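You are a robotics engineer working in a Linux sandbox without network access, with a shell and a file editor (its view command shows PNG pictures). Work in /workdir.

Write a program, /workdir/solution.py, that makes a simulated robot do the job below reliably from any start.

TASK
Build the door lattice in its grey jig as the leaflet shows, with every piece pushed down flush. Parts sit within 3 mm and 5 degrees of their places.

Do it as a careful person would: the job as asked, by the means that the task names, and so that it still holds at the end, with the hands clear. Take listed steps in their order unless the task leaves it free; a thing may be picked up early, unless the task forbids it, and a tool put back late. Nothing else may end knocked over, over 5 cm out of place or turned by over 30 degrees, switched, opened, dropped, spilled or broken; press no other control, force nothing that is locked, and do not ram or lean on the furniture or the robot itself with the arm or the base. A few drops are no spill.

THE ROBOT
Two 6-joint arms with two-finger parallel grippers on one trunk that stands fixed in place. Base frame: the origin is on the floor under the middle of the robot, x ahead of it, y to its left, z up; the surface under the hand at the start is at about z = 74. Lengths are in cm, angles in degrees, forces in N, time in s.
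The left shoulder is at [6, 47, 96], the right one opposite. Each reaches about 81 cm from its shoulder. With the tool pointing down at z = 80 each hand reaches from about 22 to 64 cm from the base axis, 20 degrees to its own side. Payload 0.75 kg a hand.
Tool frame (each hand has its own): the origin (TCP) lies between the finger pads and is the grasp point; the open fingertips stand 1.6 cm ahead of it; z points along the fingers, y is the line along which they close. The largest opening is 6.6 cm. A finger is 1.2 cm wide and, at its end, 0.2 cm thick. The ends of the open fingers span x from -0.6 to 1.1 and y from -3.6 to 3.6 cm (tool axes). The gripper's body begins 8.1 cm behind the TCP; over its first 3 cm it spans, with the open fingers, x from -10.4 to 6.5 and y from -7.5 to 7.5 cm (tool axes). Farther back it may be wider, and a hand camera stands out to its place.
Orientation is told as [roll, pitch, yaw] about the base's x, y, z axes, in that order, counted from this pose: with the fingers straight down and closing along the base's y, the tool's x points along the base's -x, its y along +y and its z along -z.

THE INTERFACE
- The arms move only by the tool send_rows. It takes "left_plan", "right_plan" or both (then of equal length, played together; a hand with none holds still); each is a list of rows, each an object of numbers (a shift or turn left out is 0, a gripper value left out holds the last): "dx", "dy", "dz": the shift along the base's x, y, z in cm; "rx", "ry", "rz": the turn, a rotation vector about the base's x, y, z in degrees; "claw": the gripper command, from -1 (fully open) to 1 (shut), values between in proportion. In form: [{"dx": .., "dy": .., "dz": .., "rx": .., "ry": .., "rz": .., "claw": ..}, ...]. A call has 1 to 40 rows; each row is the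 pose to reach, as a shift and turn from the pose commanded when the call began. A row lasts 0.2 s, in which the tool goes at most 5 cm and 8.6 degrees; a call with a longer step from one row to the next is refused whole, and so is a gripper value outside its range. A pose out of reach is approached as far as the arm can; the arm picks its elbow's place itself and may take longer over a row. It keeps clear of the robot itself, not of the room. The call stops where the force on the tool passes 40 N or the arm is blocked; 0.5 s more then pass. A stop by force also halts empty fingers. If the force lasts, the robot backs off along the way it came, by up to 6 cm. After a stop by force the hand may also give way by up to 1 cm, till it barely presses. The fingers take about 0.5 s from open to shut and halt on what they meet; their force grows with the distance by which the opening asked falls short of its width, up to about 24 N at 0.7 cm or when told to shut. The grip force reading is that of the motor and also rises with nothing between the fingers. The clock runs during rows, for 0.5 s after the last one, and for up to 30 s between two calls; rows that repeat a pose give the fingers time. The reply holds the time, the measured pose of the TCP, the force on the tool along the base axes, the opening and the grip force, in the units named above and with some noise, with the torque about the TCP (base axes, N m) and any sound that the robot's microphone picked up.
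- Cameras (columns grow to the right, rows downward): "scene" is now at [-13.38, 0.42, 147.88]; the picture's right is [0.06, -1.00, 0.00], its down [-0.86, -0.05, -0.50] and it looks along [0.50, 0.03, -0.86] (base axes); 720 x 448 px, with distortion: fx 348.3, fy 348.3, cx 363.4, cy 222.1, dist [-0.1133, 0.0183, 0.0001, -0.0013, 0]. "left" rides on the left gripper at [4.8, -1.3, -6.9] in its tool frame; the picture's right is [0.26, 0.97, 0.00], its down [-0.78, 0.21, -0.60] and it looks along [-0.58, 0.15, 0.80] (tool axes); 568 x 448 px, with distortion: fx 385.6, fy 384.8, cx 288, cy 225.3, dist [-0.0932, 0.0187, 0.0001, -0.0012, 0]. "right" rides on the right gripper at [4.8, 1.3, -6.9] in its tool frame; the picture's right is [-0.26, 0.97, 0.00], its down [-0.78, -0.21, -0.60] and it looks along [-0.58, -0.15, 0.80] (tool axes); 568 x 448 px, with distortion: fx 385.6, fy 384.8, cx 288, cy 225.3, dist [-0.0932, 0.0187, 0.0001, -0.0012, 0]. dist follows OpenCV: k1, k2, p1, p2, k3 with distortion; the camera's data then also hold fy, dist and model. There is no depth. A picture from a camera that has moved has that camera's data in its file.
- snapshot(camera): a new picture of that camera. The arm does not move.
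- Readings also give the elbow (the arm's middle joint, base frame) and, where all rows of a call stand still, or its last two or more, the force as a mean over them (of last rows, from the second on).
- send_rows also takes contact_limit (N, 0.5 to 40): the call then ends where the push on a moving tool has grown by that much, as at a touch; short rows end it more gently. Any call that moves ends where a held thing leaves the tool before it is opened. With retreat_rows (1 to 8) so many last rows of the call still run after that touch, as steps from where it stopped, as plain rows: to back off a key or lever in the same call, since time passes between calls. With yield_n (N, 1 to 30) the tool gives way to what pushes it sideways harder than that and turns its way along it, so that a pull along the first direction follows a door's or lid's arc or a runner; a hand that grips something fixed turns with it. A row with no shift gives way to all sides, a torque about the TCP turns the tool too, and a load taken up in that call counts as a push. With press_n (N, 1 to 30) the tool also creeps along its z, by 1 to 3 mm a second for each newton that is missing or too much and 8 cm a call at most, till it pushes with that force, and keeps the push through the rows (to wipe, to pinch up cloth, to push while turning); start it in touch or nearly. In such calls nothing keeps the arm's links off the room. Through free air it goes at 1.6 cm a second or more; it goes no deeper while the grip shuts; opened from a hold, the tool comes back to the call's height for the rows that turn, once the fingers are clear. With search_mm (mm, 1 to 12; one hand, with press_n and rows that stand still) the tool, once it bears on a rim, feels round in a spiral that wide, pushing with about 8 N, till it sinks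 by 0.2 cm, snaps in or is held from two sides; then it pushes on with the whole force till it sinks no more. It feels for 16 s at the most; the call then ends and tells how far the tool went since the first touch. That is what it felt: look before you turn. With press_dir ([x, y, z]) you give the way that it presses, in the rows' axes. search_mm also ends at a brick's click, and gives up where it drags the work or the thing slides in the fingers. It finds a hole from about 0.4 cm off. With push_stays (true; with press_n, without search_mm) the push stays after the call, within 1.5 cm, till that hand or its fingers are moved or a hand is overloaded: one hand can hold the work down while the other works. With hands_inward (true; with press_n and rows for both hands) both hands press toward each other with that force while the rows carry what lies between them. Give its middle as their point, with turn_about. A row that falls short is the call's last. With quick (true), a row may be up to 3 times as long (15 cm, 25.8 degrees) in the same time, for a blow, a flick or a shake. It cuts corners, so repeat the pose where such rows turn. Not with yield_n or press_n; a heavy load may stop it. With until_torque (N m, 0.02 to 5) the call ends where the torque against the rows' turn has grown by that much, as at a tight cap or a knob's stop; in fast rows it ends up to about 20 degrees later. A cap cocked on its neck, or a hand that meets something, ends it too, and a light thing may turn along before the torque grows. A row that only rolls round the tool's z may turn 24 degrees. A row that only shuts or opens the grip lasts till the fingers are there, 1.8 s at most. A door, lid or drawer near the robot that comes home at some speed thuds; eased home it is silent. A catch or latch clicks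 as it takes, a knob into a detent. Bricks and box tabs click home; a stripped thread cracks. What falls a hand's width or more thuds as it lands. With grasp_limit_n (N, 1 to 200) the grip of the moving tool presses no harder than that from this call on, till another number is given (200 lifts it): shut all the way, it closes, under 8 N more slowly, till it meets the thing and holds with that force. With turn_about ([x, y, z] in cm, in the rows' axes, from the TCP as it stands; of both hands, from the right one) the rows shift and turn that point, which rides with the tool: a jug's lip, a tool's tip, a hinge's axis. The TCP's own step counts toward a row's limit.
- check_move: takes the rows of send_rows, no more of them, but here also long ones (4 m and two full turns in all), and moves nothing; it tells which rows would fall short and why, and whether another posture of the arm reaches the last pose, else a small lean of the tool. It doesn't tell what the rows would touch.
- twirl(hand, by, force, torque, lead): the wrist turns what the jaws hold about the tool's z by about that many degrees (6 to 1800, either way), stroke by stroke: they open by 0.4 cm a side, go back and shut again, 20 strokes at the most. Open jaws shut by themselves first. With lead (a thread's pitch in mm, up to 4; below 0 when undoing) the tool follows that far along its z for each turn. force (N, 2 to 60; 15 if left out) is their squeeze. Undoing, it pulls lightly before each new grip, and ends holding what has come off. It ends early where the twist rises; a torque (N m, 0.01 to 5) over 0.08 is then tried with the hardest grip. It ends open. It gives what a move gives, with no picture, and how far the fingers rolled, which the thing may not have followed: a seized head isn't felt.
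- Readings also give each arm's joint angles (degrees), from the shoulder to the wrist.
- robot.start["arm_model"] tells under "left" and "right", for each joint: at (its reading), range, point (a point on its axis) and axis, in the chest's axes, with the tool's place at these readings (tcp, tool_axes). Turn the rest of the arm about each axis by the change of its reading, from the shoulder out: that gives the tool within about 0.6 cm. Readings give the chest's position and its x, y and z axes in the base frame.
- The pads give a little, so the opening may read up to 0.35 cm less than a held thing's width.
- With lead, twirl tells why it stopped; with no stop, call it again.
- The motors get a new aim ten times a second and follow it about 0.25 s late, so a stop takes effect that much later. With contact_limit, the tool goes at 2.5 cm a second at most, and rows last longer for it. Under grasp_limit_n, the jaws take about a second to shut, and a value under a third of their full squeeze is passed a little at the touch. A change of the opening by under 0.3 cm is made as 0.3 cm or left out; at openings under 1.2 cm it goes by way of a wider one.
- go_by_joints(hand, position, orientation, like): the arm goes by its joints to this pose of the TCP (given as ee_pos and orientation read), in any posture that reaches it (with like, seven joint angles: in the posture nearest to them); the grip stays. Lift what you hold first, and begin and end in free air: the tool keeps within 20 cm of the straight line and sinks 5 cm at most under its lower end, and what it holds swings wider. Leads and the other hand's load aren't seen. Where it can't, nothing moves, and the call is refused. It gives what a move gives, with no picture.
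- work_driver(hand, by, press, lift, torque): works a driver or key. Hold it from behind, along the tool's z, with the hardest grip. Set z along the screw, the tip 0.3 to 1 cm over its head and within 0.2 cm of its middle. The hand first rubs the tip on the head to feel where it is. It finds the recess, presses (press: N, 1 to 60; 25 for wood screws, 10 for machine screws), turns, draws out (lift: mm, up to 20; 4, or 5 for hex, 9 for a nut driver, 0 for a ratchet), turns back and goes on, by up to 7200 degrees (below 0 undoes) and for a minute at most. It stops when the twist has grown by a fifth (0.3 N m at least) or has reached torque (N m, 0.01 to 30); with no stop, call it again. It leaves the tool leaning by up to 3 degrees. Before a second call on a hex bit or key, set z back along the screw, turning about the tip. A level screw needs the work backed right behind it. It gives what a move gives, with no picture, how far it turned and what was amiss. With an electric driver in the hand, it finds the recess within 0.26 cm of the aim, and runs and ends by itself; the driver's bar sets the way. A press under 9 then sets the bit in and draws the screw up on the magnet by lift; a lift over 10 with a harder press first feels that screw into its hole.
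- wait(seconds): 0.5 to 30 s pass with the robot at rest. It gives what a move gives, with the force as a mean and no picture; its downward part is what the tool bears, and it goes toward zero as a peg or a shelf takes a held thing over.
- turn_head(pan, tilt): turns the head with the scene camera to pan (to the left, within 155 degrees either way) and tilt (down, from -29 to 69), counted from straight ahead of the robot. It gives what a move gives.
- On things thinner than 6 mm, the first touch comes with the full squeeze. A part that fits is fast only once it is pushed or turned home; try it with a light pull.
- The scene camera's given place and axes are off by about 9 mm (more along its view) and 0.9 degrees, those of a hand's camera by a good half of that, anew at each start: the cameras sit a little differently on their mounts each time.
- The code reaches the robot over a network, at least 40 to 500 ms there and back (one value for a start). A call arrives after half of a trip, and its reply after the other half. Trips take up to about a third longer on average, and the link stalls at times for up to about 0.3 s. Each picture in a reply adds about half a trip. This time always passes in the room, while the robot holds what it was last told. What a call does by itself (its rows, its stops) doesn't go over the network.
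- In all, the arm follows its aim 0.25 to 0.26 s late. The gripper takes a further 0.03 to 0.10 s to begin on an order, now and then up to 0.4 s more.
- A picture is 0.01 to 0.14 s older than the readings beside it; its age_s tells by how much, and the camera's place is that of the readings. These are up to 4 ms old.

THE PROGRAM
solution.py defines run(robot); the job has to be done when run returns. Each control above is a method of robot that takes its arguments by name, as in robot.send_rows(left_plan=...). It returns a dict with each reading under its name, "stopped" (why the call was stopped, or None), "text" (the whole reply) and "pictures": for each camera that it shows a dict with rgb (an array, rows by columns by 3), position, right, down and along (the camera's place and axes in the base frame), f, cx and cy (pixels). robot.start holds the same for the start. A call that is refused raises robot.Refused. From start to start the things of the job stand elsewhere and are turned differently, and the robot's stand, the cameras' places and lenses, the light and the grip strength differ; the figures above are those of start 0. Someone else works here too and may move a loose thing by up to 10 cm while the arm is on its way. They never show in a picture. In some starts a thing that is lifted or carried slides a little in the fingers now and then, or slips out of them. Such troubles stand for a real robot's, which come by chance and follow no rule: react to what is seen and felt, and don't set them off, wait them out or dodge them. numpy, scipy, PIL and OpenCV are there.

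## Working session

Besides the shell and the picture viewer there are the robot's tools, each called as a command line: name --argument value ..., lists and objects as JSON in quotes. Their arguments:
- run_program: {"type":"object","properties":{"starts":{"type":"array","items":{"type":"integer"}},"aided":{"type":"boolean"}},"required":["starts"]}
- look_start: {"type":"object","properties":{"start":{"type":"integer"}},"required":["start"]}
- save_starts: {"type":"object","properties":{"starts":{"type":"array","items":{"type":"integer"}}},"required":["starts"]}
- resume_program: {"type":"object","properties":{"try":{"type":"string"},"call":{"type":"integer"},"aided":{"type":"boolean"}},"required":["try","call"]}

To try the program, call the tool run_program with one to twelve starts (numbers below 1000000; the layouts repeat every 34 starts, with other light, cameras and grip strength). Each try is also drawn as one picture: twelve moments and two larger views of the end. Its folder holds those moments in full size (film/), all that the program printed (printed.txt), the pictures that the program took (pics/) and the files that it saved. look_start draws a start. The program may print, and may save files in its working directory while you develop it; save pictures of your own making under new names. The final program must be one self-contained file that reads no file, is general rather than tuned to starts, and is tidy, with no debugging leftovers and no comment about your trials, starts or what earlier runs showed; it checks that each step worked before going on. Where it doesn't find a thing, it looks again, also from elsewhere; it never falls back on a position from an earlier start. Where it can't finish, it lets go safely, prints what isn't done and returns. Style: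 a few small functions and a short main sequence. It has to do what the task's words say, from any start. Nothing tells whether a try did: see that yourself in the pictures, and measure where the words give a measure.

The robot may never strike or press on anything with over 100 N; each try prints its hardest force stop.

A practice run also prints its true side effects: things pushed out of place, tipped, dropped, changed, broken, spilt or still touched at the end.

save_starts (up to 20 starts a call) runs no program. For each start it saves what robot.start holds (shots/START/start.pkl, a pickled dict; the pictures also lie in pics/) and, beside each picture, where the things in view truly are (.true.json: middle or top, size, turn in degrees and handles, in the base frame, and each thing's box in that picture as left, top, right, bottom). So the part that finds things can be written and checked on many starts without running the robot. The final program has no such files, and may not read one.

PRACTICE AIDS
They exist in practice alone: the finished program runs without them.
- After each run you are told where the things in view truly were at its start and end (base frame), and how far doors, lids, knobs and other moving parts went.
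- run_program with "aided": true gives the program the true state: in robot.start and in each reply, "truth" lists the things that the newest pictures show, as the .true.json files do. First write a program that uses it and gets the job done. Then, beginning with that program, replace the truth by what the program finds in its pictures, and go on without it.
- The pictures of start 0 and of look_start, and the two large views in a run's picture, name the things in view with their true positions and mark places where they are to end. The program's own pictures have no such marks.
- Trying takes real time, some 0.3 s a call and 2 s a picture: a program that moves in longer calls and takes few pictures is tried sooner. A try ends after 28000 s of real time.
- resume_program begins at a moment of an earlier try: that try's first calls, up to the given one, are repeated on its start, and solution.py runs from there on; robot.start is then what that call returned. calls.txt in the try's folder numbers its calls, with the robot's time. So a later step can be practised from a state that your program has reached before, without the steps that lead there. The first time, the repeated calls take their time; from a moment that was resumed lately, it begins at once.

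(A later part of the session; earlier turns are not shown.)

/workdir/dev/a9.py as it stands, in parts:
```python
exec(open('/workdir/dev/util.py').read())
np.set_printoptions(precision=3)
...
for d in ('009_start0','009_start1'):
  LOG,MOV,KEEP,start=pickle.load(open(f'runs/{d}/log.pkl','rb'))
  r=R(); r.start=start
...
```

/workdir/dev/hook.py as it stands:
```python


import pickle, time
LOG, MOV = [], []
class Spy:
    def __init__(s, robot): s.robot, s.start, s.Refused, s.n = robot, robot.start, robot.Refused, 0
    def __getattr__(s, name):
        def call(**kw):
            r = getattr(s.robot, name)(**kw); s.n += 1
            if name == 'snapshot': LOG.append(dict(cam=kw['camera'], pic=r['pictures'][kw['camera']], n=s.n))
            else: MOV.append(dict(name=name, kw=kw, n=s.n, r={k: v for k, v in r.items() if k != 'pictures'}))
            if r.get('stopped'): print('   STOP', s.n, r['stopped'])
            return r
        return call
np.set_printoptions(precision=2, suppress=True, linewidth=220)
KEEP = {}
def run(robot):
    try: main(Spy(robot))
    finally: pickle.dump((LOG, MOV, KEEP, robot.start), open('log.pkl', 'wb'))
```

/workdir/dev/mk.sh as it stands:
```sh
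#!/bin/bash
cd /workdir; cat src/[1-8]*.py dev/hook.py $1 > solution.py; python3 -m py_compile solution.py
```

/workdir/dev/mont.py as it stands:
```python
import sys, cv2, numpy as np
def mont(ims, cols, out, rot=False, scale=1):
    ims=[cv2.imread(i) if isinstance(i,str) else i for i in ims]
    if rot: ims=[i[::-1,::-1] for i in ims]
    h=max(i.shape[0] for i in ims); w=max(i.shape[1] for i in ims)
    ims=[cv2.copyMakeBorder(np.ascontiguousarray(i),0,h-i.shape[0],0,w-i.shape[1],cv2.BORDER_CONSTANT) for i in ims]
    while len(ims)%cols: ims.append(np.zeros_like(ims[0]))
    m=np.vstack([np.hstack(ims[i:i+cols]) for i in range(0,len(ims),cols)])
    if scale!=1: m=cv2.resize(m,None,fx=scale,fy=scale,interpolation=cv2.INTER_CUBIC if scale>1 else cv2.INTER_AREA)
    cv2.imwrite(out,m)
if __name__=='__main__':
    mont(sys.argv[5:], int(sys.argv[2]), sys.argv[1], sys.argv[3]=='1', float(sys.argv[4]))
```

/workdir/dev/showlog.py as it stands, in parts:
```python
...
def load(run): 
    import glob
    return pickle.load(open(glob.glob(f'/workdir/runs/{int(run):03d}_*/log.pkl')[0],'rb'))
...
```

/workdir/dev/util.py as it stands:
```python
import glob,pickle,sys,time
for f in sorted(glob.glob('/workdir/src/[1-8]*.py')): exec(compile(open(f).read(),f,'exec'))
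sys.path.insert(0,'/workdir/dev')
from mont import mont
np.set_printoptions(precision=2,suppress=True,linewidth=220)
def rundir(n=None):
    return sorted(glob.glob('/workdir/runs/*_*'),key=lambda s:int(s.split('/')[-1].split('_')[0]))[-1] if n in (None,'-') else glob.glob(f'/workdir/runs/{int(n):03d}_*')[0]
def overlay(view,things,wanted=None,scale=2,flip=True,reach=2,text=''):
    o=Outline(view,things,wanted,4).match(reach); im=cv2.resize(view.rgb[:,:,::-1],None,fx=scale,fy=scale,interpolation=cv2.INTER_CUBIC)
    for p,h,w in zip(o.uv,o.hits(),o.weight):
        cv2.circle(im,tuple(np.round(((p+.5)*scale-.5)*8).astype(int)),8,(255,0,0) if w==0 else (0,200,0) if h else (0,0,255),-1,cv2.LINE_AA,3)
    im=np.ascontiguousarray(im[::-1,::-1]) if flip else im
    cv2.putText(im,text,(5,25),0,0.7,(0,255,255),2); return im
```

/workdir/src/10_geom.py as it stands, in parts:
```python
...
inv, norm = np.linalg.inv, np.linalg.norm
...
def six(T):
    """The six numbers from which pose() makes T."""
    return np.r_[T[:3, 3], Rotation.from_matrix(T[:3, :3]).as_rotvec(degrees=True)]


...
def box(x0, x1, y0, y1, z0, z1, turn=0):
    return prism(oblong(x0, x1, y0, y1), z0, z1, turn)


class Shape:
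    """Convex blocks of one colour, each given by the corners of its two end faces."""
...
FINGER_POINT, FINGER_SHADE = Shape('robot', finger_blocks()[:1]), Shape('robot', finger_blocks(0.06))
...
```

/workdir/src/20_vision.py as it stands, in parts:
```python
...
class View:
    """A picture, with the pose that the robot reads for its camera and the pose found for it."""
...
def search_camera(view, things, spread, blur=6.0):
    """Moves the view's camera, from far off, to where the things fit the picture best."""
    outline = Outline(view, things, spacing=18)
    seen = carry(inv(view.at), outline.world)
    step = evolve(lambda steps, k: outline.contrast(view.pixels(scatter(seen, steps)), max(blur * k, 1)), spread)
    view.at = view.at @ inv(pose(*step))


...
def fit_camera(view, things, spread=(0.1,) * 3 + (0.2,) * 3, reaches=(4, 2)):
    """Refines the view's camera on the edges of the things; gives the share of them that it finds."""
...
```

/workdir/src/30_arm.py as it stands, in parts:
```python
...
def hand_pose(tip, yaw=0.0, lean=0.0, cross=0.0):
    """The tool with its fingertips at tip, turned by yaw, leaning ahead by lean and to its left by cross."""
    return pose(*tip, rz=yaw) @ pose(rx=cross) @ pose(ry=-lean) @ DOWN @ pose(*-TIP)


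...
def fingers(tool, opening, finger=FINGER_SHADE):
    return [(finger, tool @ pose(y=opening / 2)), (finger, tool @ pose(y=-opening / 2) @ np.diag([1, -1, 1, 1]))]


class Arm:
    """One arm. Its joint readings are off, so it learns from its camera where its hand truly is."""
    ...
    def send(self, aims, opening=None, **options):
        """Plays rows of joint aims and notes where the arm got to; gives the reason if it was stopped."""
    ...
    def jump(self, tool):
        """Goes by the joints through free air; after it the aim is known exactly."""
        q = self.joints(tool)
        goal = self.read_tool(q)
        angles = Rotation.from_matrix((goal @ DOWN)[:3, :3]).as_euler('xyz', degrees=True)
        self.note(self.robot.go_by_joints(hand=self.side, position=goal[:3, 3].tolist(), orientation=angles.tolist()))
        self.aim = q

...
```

```bash
cd /workdir && cat > dev/a11.py <<'EOF'
import pickle,numpy as np,cv2
np.set_printoptions(precision=2,suppress=True,linewidth=200)
data=pickle.load(open('tmp/a10.pkl','rb'))
S=[s for d,side,seq in data for s in seq if len(s['aims'])==4]
pre=np.array([s['aims'][-1]-s['q0'] for s in S]); dq=np.array([s['q1']-s['q0'] for s in S]); da=np.array([s['aims'][-1]-s['aims'][0] for s in S]); old=np.array([s['aims'][0]-s['q0'] for s in S])
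im=np.full((900,1500,3),255,np.uint8)
for j in range(6):
    cx,cy=250+500*(j%3),225+450*(j//3); off=[0,1.25,.5,0,0,0][j]
    for k in np.arange(-1,1.1,.5):
        cv2.line(im,(int(cx+k*170),cy-200),(int(cx+k*170),cy+200),(200,)*3); cv2.line(im,(cx-220,int(cy+k*170)),(cx+220,int(cy+k*170)),(200,)*3)
    for x,y,o in zip(pre[:,j]+off,dq[:,j],da[:,j]): cv2.circle(im,(int(cx+x*170),int(cy-y*170)),2,(0,0,255) if o>.25 else (255,0,0) if o<-.25 else (0,160,0),-1)
cv2.imwrite('tmp/a11.png',im)
X=np.c_[pre,old,np.ones(len(S))]
for j in range(6):
    c=np.linalg.lstsq(X,dq[:,j],rcond=None)[0]; print(j,c,np.std(dq[:,j]-X@c),np.std(dq[:,j]))
EOF
python3 dev/a11.py
```

```text
0 [ 0.26  0.01 -0.    0.01 -0.01 -0.01 -0.12 -0.01 -0.   -0.03  0.01  0.   -0.  ] 0.04427280961956429 0.07093501549807758
1 [ 0.01  0.15 -0.05  0.02 -0.06  0.01 -0.03  0.03  0.04 -0.04  0.11 -0.02  0.25] 0.13292016455486305 0.20108590231807608
2 [-0.06  0.02  0.51  0.04  0.06  0.02  0.09 -0.07 -0.06 -0.07  0.04 -0.07  0.19] 0.23306000291823725 0.39383579907876765
3 [-0.02 -0.   -0.01  0.73 -0.   -0.02  0.01  0.   -0.   -0.26 -0.03 -0.04 -0.02] 0.20954490128489595 0.3875646804997894
4 [ 0.05 -0.06 -0.12 -0.07  0.77 -0.03 -0.08  0.08  0.16  0.06 -0.06  0.05  0.12] 0.22334745292275582 0.5223134614000039
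5 [ 0.12  0.01  0.01  0.    0.02  0.57 -0.11 -0.02 -0.02  0.11 -0.02  0.14 -0.03] 0.22776102803355414 0.43343820373217695
```

View /workdir/tmp/a11.png

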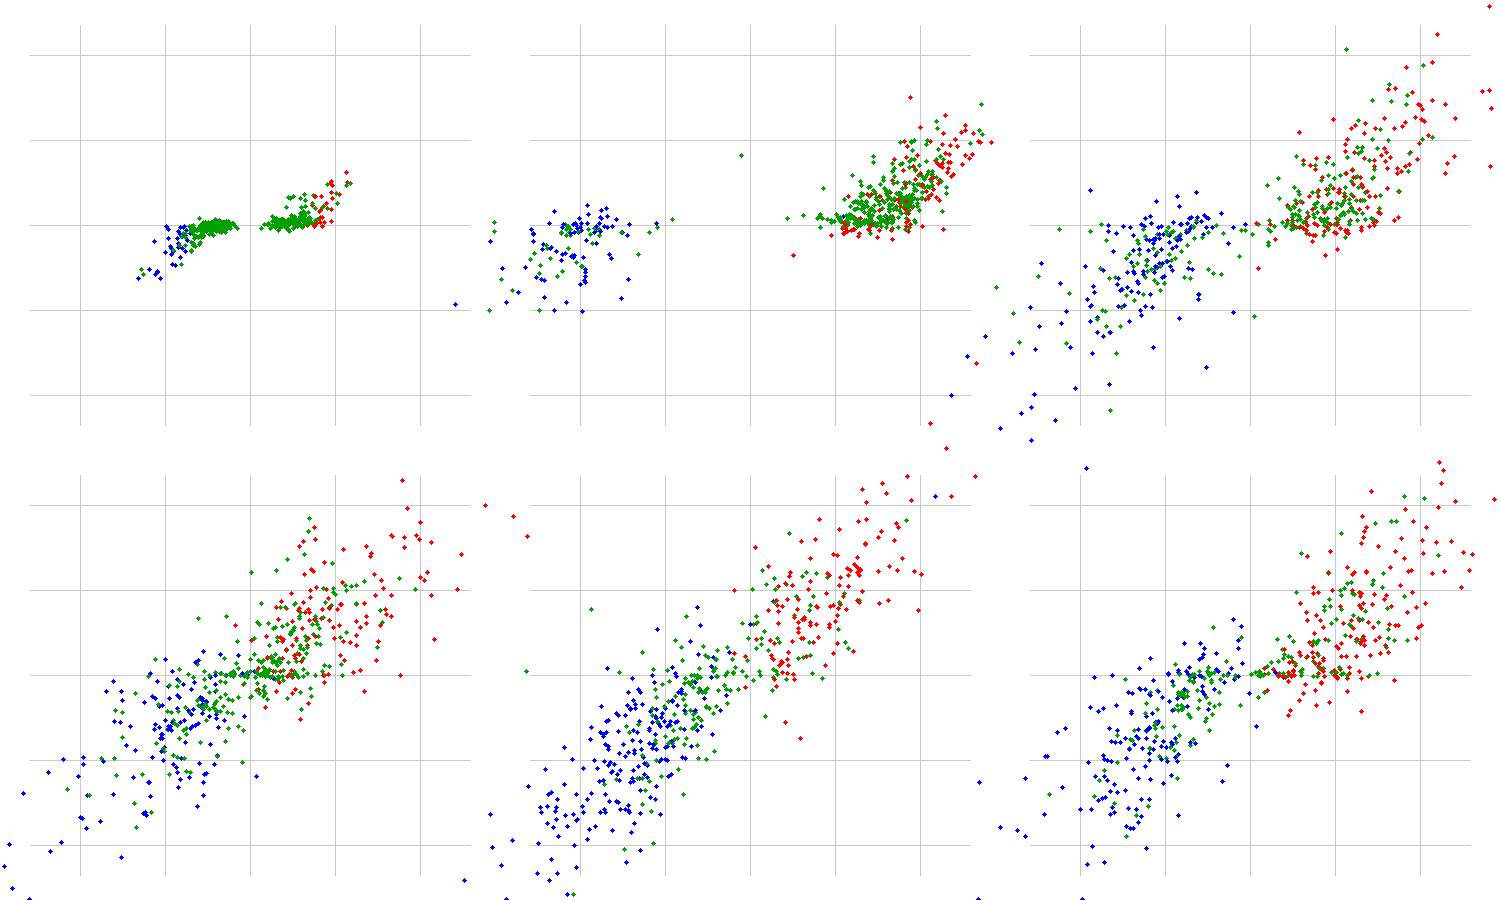

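```bash
cd /workdir && cat > dev/e3.py <<'EOF'
def main(robot):
    a = Arm(robot, 'left'); b = Arm(robot, 'right')
    b.jump(hand_pose((36, -38, 96), 20)); a.jump(hand_pose((50, 12, 84), -55, 35))
    a.send([a.q - a.droop] * 5)
    for j, step in ((3, .06), (5, .1), (4, .06), (0, .04)):
        for dither in (0, 1):
            rec = []
            for k in range(36):
                aim = a.aim.copy(); aim[j] += step * (1 if k < 18 else -1)
                a.send([aim + [0, .5, 0, 0, 0, 0], aim] if dither else [aim, aim])
                rec.append(np.r_[a.aim, a.q])
            KEEP[j, dither] = np.array(rec)
EOF
dev/mk.sh dev/e3.py
cat > dev/a12.py <<'EOF'
exec(open('/workdir/dev/util.py').read())
LOG,MOV,KEEP,start=pickle.load(open(rundir()+'/log.pkl','rb'))
im=np.full((900,1800,3),255,np.uint8); C=[(0,0,0),(255,0,0),(0,160,0),(0,0,255),(200,0,200),(0,180,220)]
for n,((j,d),R) in enumerate(KEEP.items()):
    x0,y0=450*(n//2)+20,450*(n%2)+300
    P=lambda v:np.c_[x0+np.arange(len(v))*400/len(v),y0-v*150].astype(np.int32)
    cv2.polylines(im,[P(R[:,j]-R[0,6+j])],0,(170,170,170),2)
    for k in range(6): cv2.polylines(im,[P(R[:,6+k]-R[0,6+k])],0,C[k],2 if k==j else 1)
    cv2.putText(im,f'joint {j} dither {d}',(x0,y0+120),0,.7,(0,0,0))
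cv2.imwrite('tmp/a12.png',im)
EOF
```

```text
(no output)
```

run_program --starts '[2]'

```text
start 2: the program ran to its end; ended at 331 s after 291 calls; force stops 0; side effects: none; picture: runs/011_start2/film.png
truly, at the start (base frame, cm): 
truly, at the end (base frame, cm):
```

```bash
cd /workdir && python3 dev/a12.py
```

```text
(no output)
```

View /workdir/tmp/a12.png

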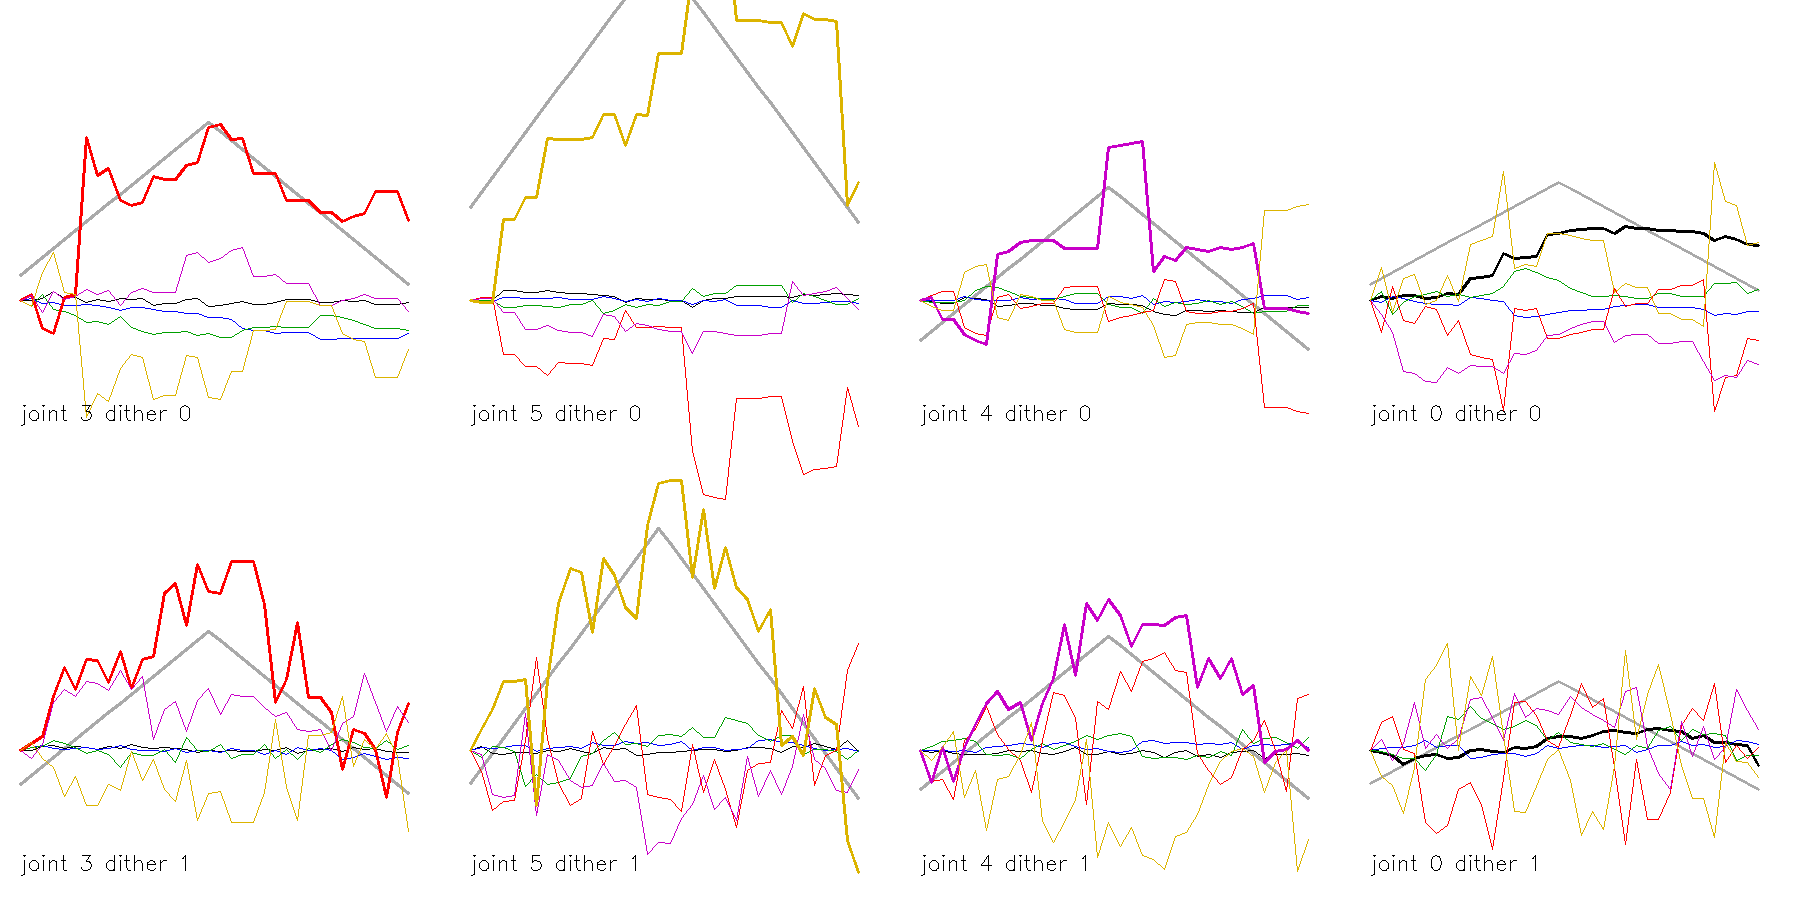

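```bash
cd /workdir && cat > dev/e3.py <<'EOF'
def main(robot):
    a = Arm(robot, 'left'); b = Arm(robot, 'right')
    b.jump(hand_pose((36, -38, 96), 20))
    for name, opt in (('yield', dict(yield_n=30)), ('limit', dict(contact_limit=30)), ('quick', dict(quick=True)), ('about', dict(until_torque=4))):
        for j, step in ((3, .1), (4, .1)):
            a.jump(hand_pose((50, 12, 84), -55, 35)); a.send([a.q - a.droop] * 5)
            rec = []
            for k in range(24):
                aim = a.aim.copy(); aim[j] += step * (1 if k < 12 else -1)
                try: a.send([(a.aim + aim) / 2, aim], **opt)
                except robot.Refused as e: print(name, e); break
                rec.append(np.r_[a.aim, a.q])
            if rec: KEEP[j, name] = np.array(rec)
            print(MOV[-1]['r']['text'].split('left_wrist')[0])
EOF
dev/mk.sh dev/e3.py
```

```text
(no output)
```

run_program --starts '[2]'

```text
start 2: the program ran to its end; ended at 239 s after 209 calls; force stops 0; side effects: none; picture: runs/012_start2/film.png
truly, at the start (base frame, cm): 
truly, at the end (base frame, cm): 
clock: 32.3
left_ee_pos: [49.32, 12.54, 85.06]
left_orientation: [-0.1, -33.9, -55.4]

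clock: 61.9
left_ee_pos: [49.36, 12.37, 85.2]
left_orientation: [-0.5, -34.4, -55.0]

clock: 91.3
left_ee_pos: [49.46, 12.38, 85.17]
left_orientation: [0.0, -34.5, -55.4]

clock: 120.7
left_ee_pos: [49.44, 12.41, 85.18]
left_orientation: [0.2, -34.4, -55.5]

clock: 150.1
left_ee_pos: [49.44, 12.41, 85.14]
left_orientation: [0.3, -34.1, -55.5]

clock: 179.9
left_ee_pos: [49.38, 12.28, 85.21]
left_orientation: [-0.1, -34.6, -55.4]

clock: 209.5
left_ee_pos: [49.31, 12.33, 85.13]
left_orientation: [0.1, -34.6, -55.8]

clock: 238.9
left_ee_pos: [49.4, 12.42, 85.12]
left_orientation: [-0.1, -34.4, -55.6]
```

```bash
cd /workdir && python3 dev/a12.py
```

```text
(no output)
```

View /workdir/tmp/a12.png

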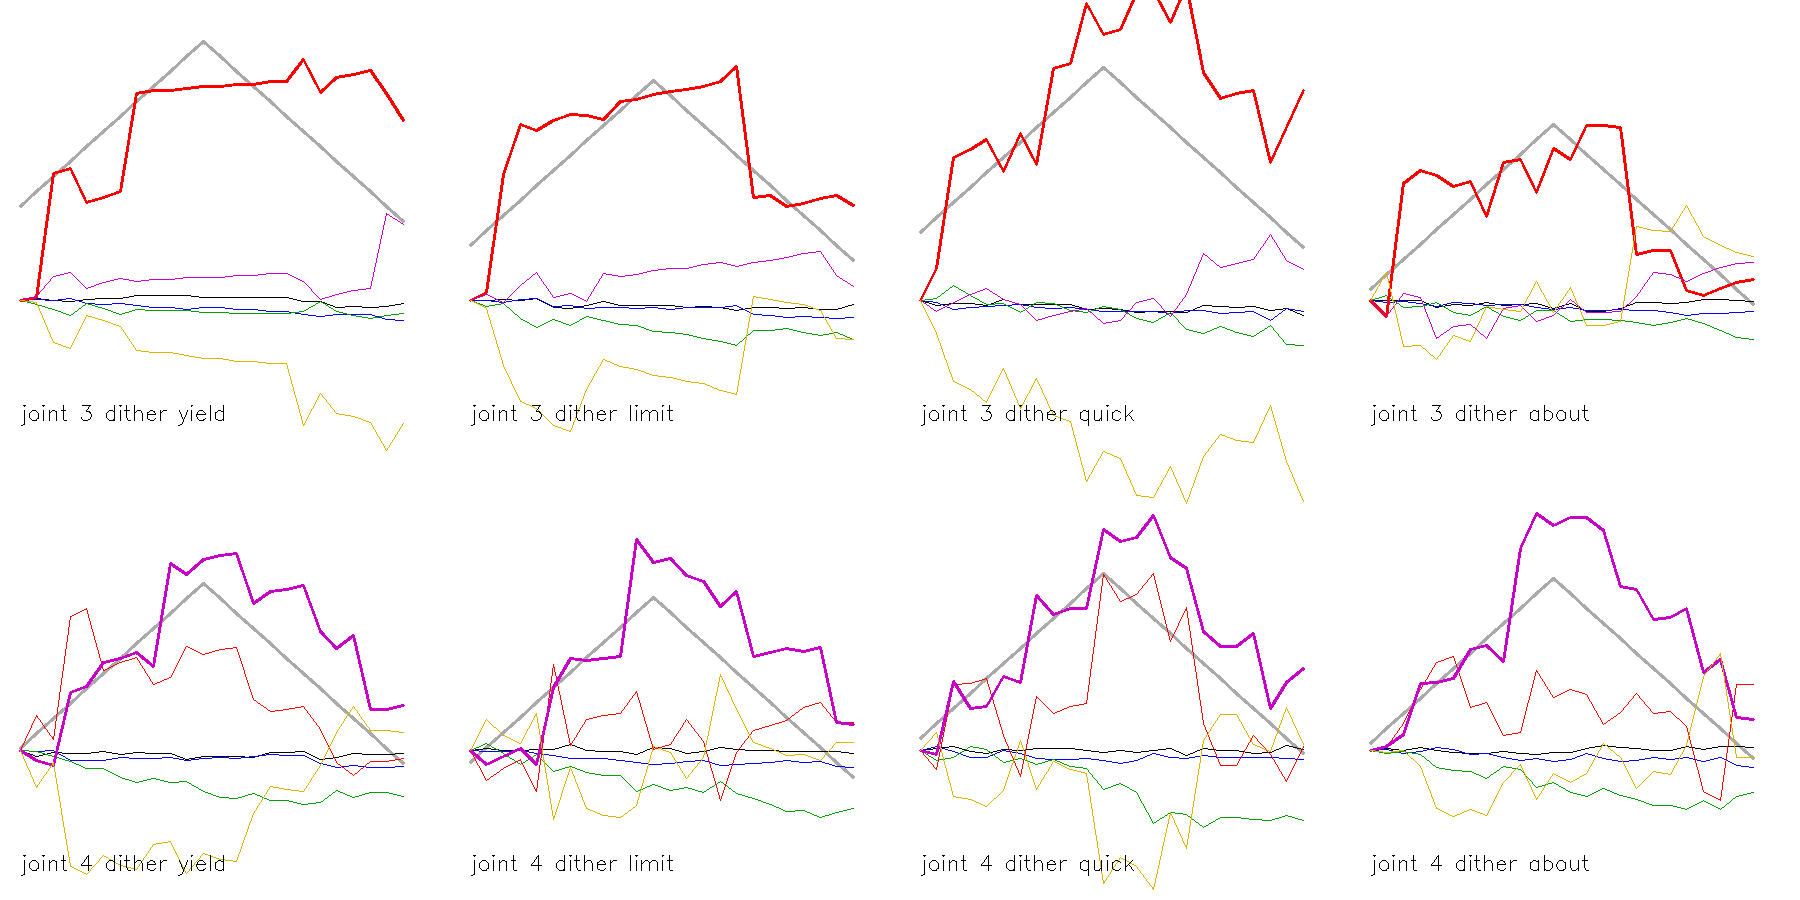

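```bash
cd /workdir && cat > dev/a13.py <<'EOF'
exec(open('/workdir/dev/util.py').read())
class R: pass
BACK=(Shape('jig',[box(-200,200,-200,200,20,21)]),np.eye(4))
ims=[]
for d,side in (('010_start4','right'),('010_start9','left'),('010_start3','right')):
    LOG,MOV,KEEP,start=pickle.load(open(f'runs/{d}/log.pkl','rb'))
    r=R(); r.start=start; a=Arm(r,side)
    for l,o in zip([l for l in LOG if l['cam']==side][:3],(6.6,5.5,4.5)):
        v=View(l['pic']); v.at=a.given_camera; th=fingers(np.eye(4),o,FINGER_POINT)+[BACK]
        for spread, blur in ((0.7, 25), (0.25, 6)): search_camera(v, th, [spread] * 3 + [0.01] * 3, blur)
        s=fit_camera(v,th,[.5]*3+[.03]*3,(6,3,2,2)); print(d,o,round(s,2),six(v.at@inv(a.given_camera)))
        ims.append(overlay(v,th,[0,1],scale=1))
mont(ims,3,'tmp/a7.png',scale=.8)
EOF
python3 dev/a13.py
```

```text
010_start4 6.6 0.46 [-0.65 -0.13  0.14 -0.02 -0.02  0.06]
010_start4 5.5 0.45 [-0.64 -0.13  0.14 -0.01 -0.03  0.03]
010_start4 4.5 0.45 [-0.64 -0.13  0.15  0.   -0.02  0.  ]
010_start9 6.6 0.44 [ 0.47 -0.04  0.17  0.03  0.01 -0.04]
010_start9 5.5 0.45 [ 0.47 -0.04  0.18  0.04  0.02 -0.02]
010_start9 4.5 0.46 [ 0.48 -0.04  0.2   0.04 -0.02 -0.06]
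010_start3 6.6 0.59 [ 0.88  0.36 -0.37 -0.   -0.01  0.01]
010_start3 5.5 0.51 [-0.04  0.07  1.44 -0.02 -0.    0.05]
010_start3 4.5 0.64 [-0.87 -0.19  3.09 -0.03  0.01  0.05]
```

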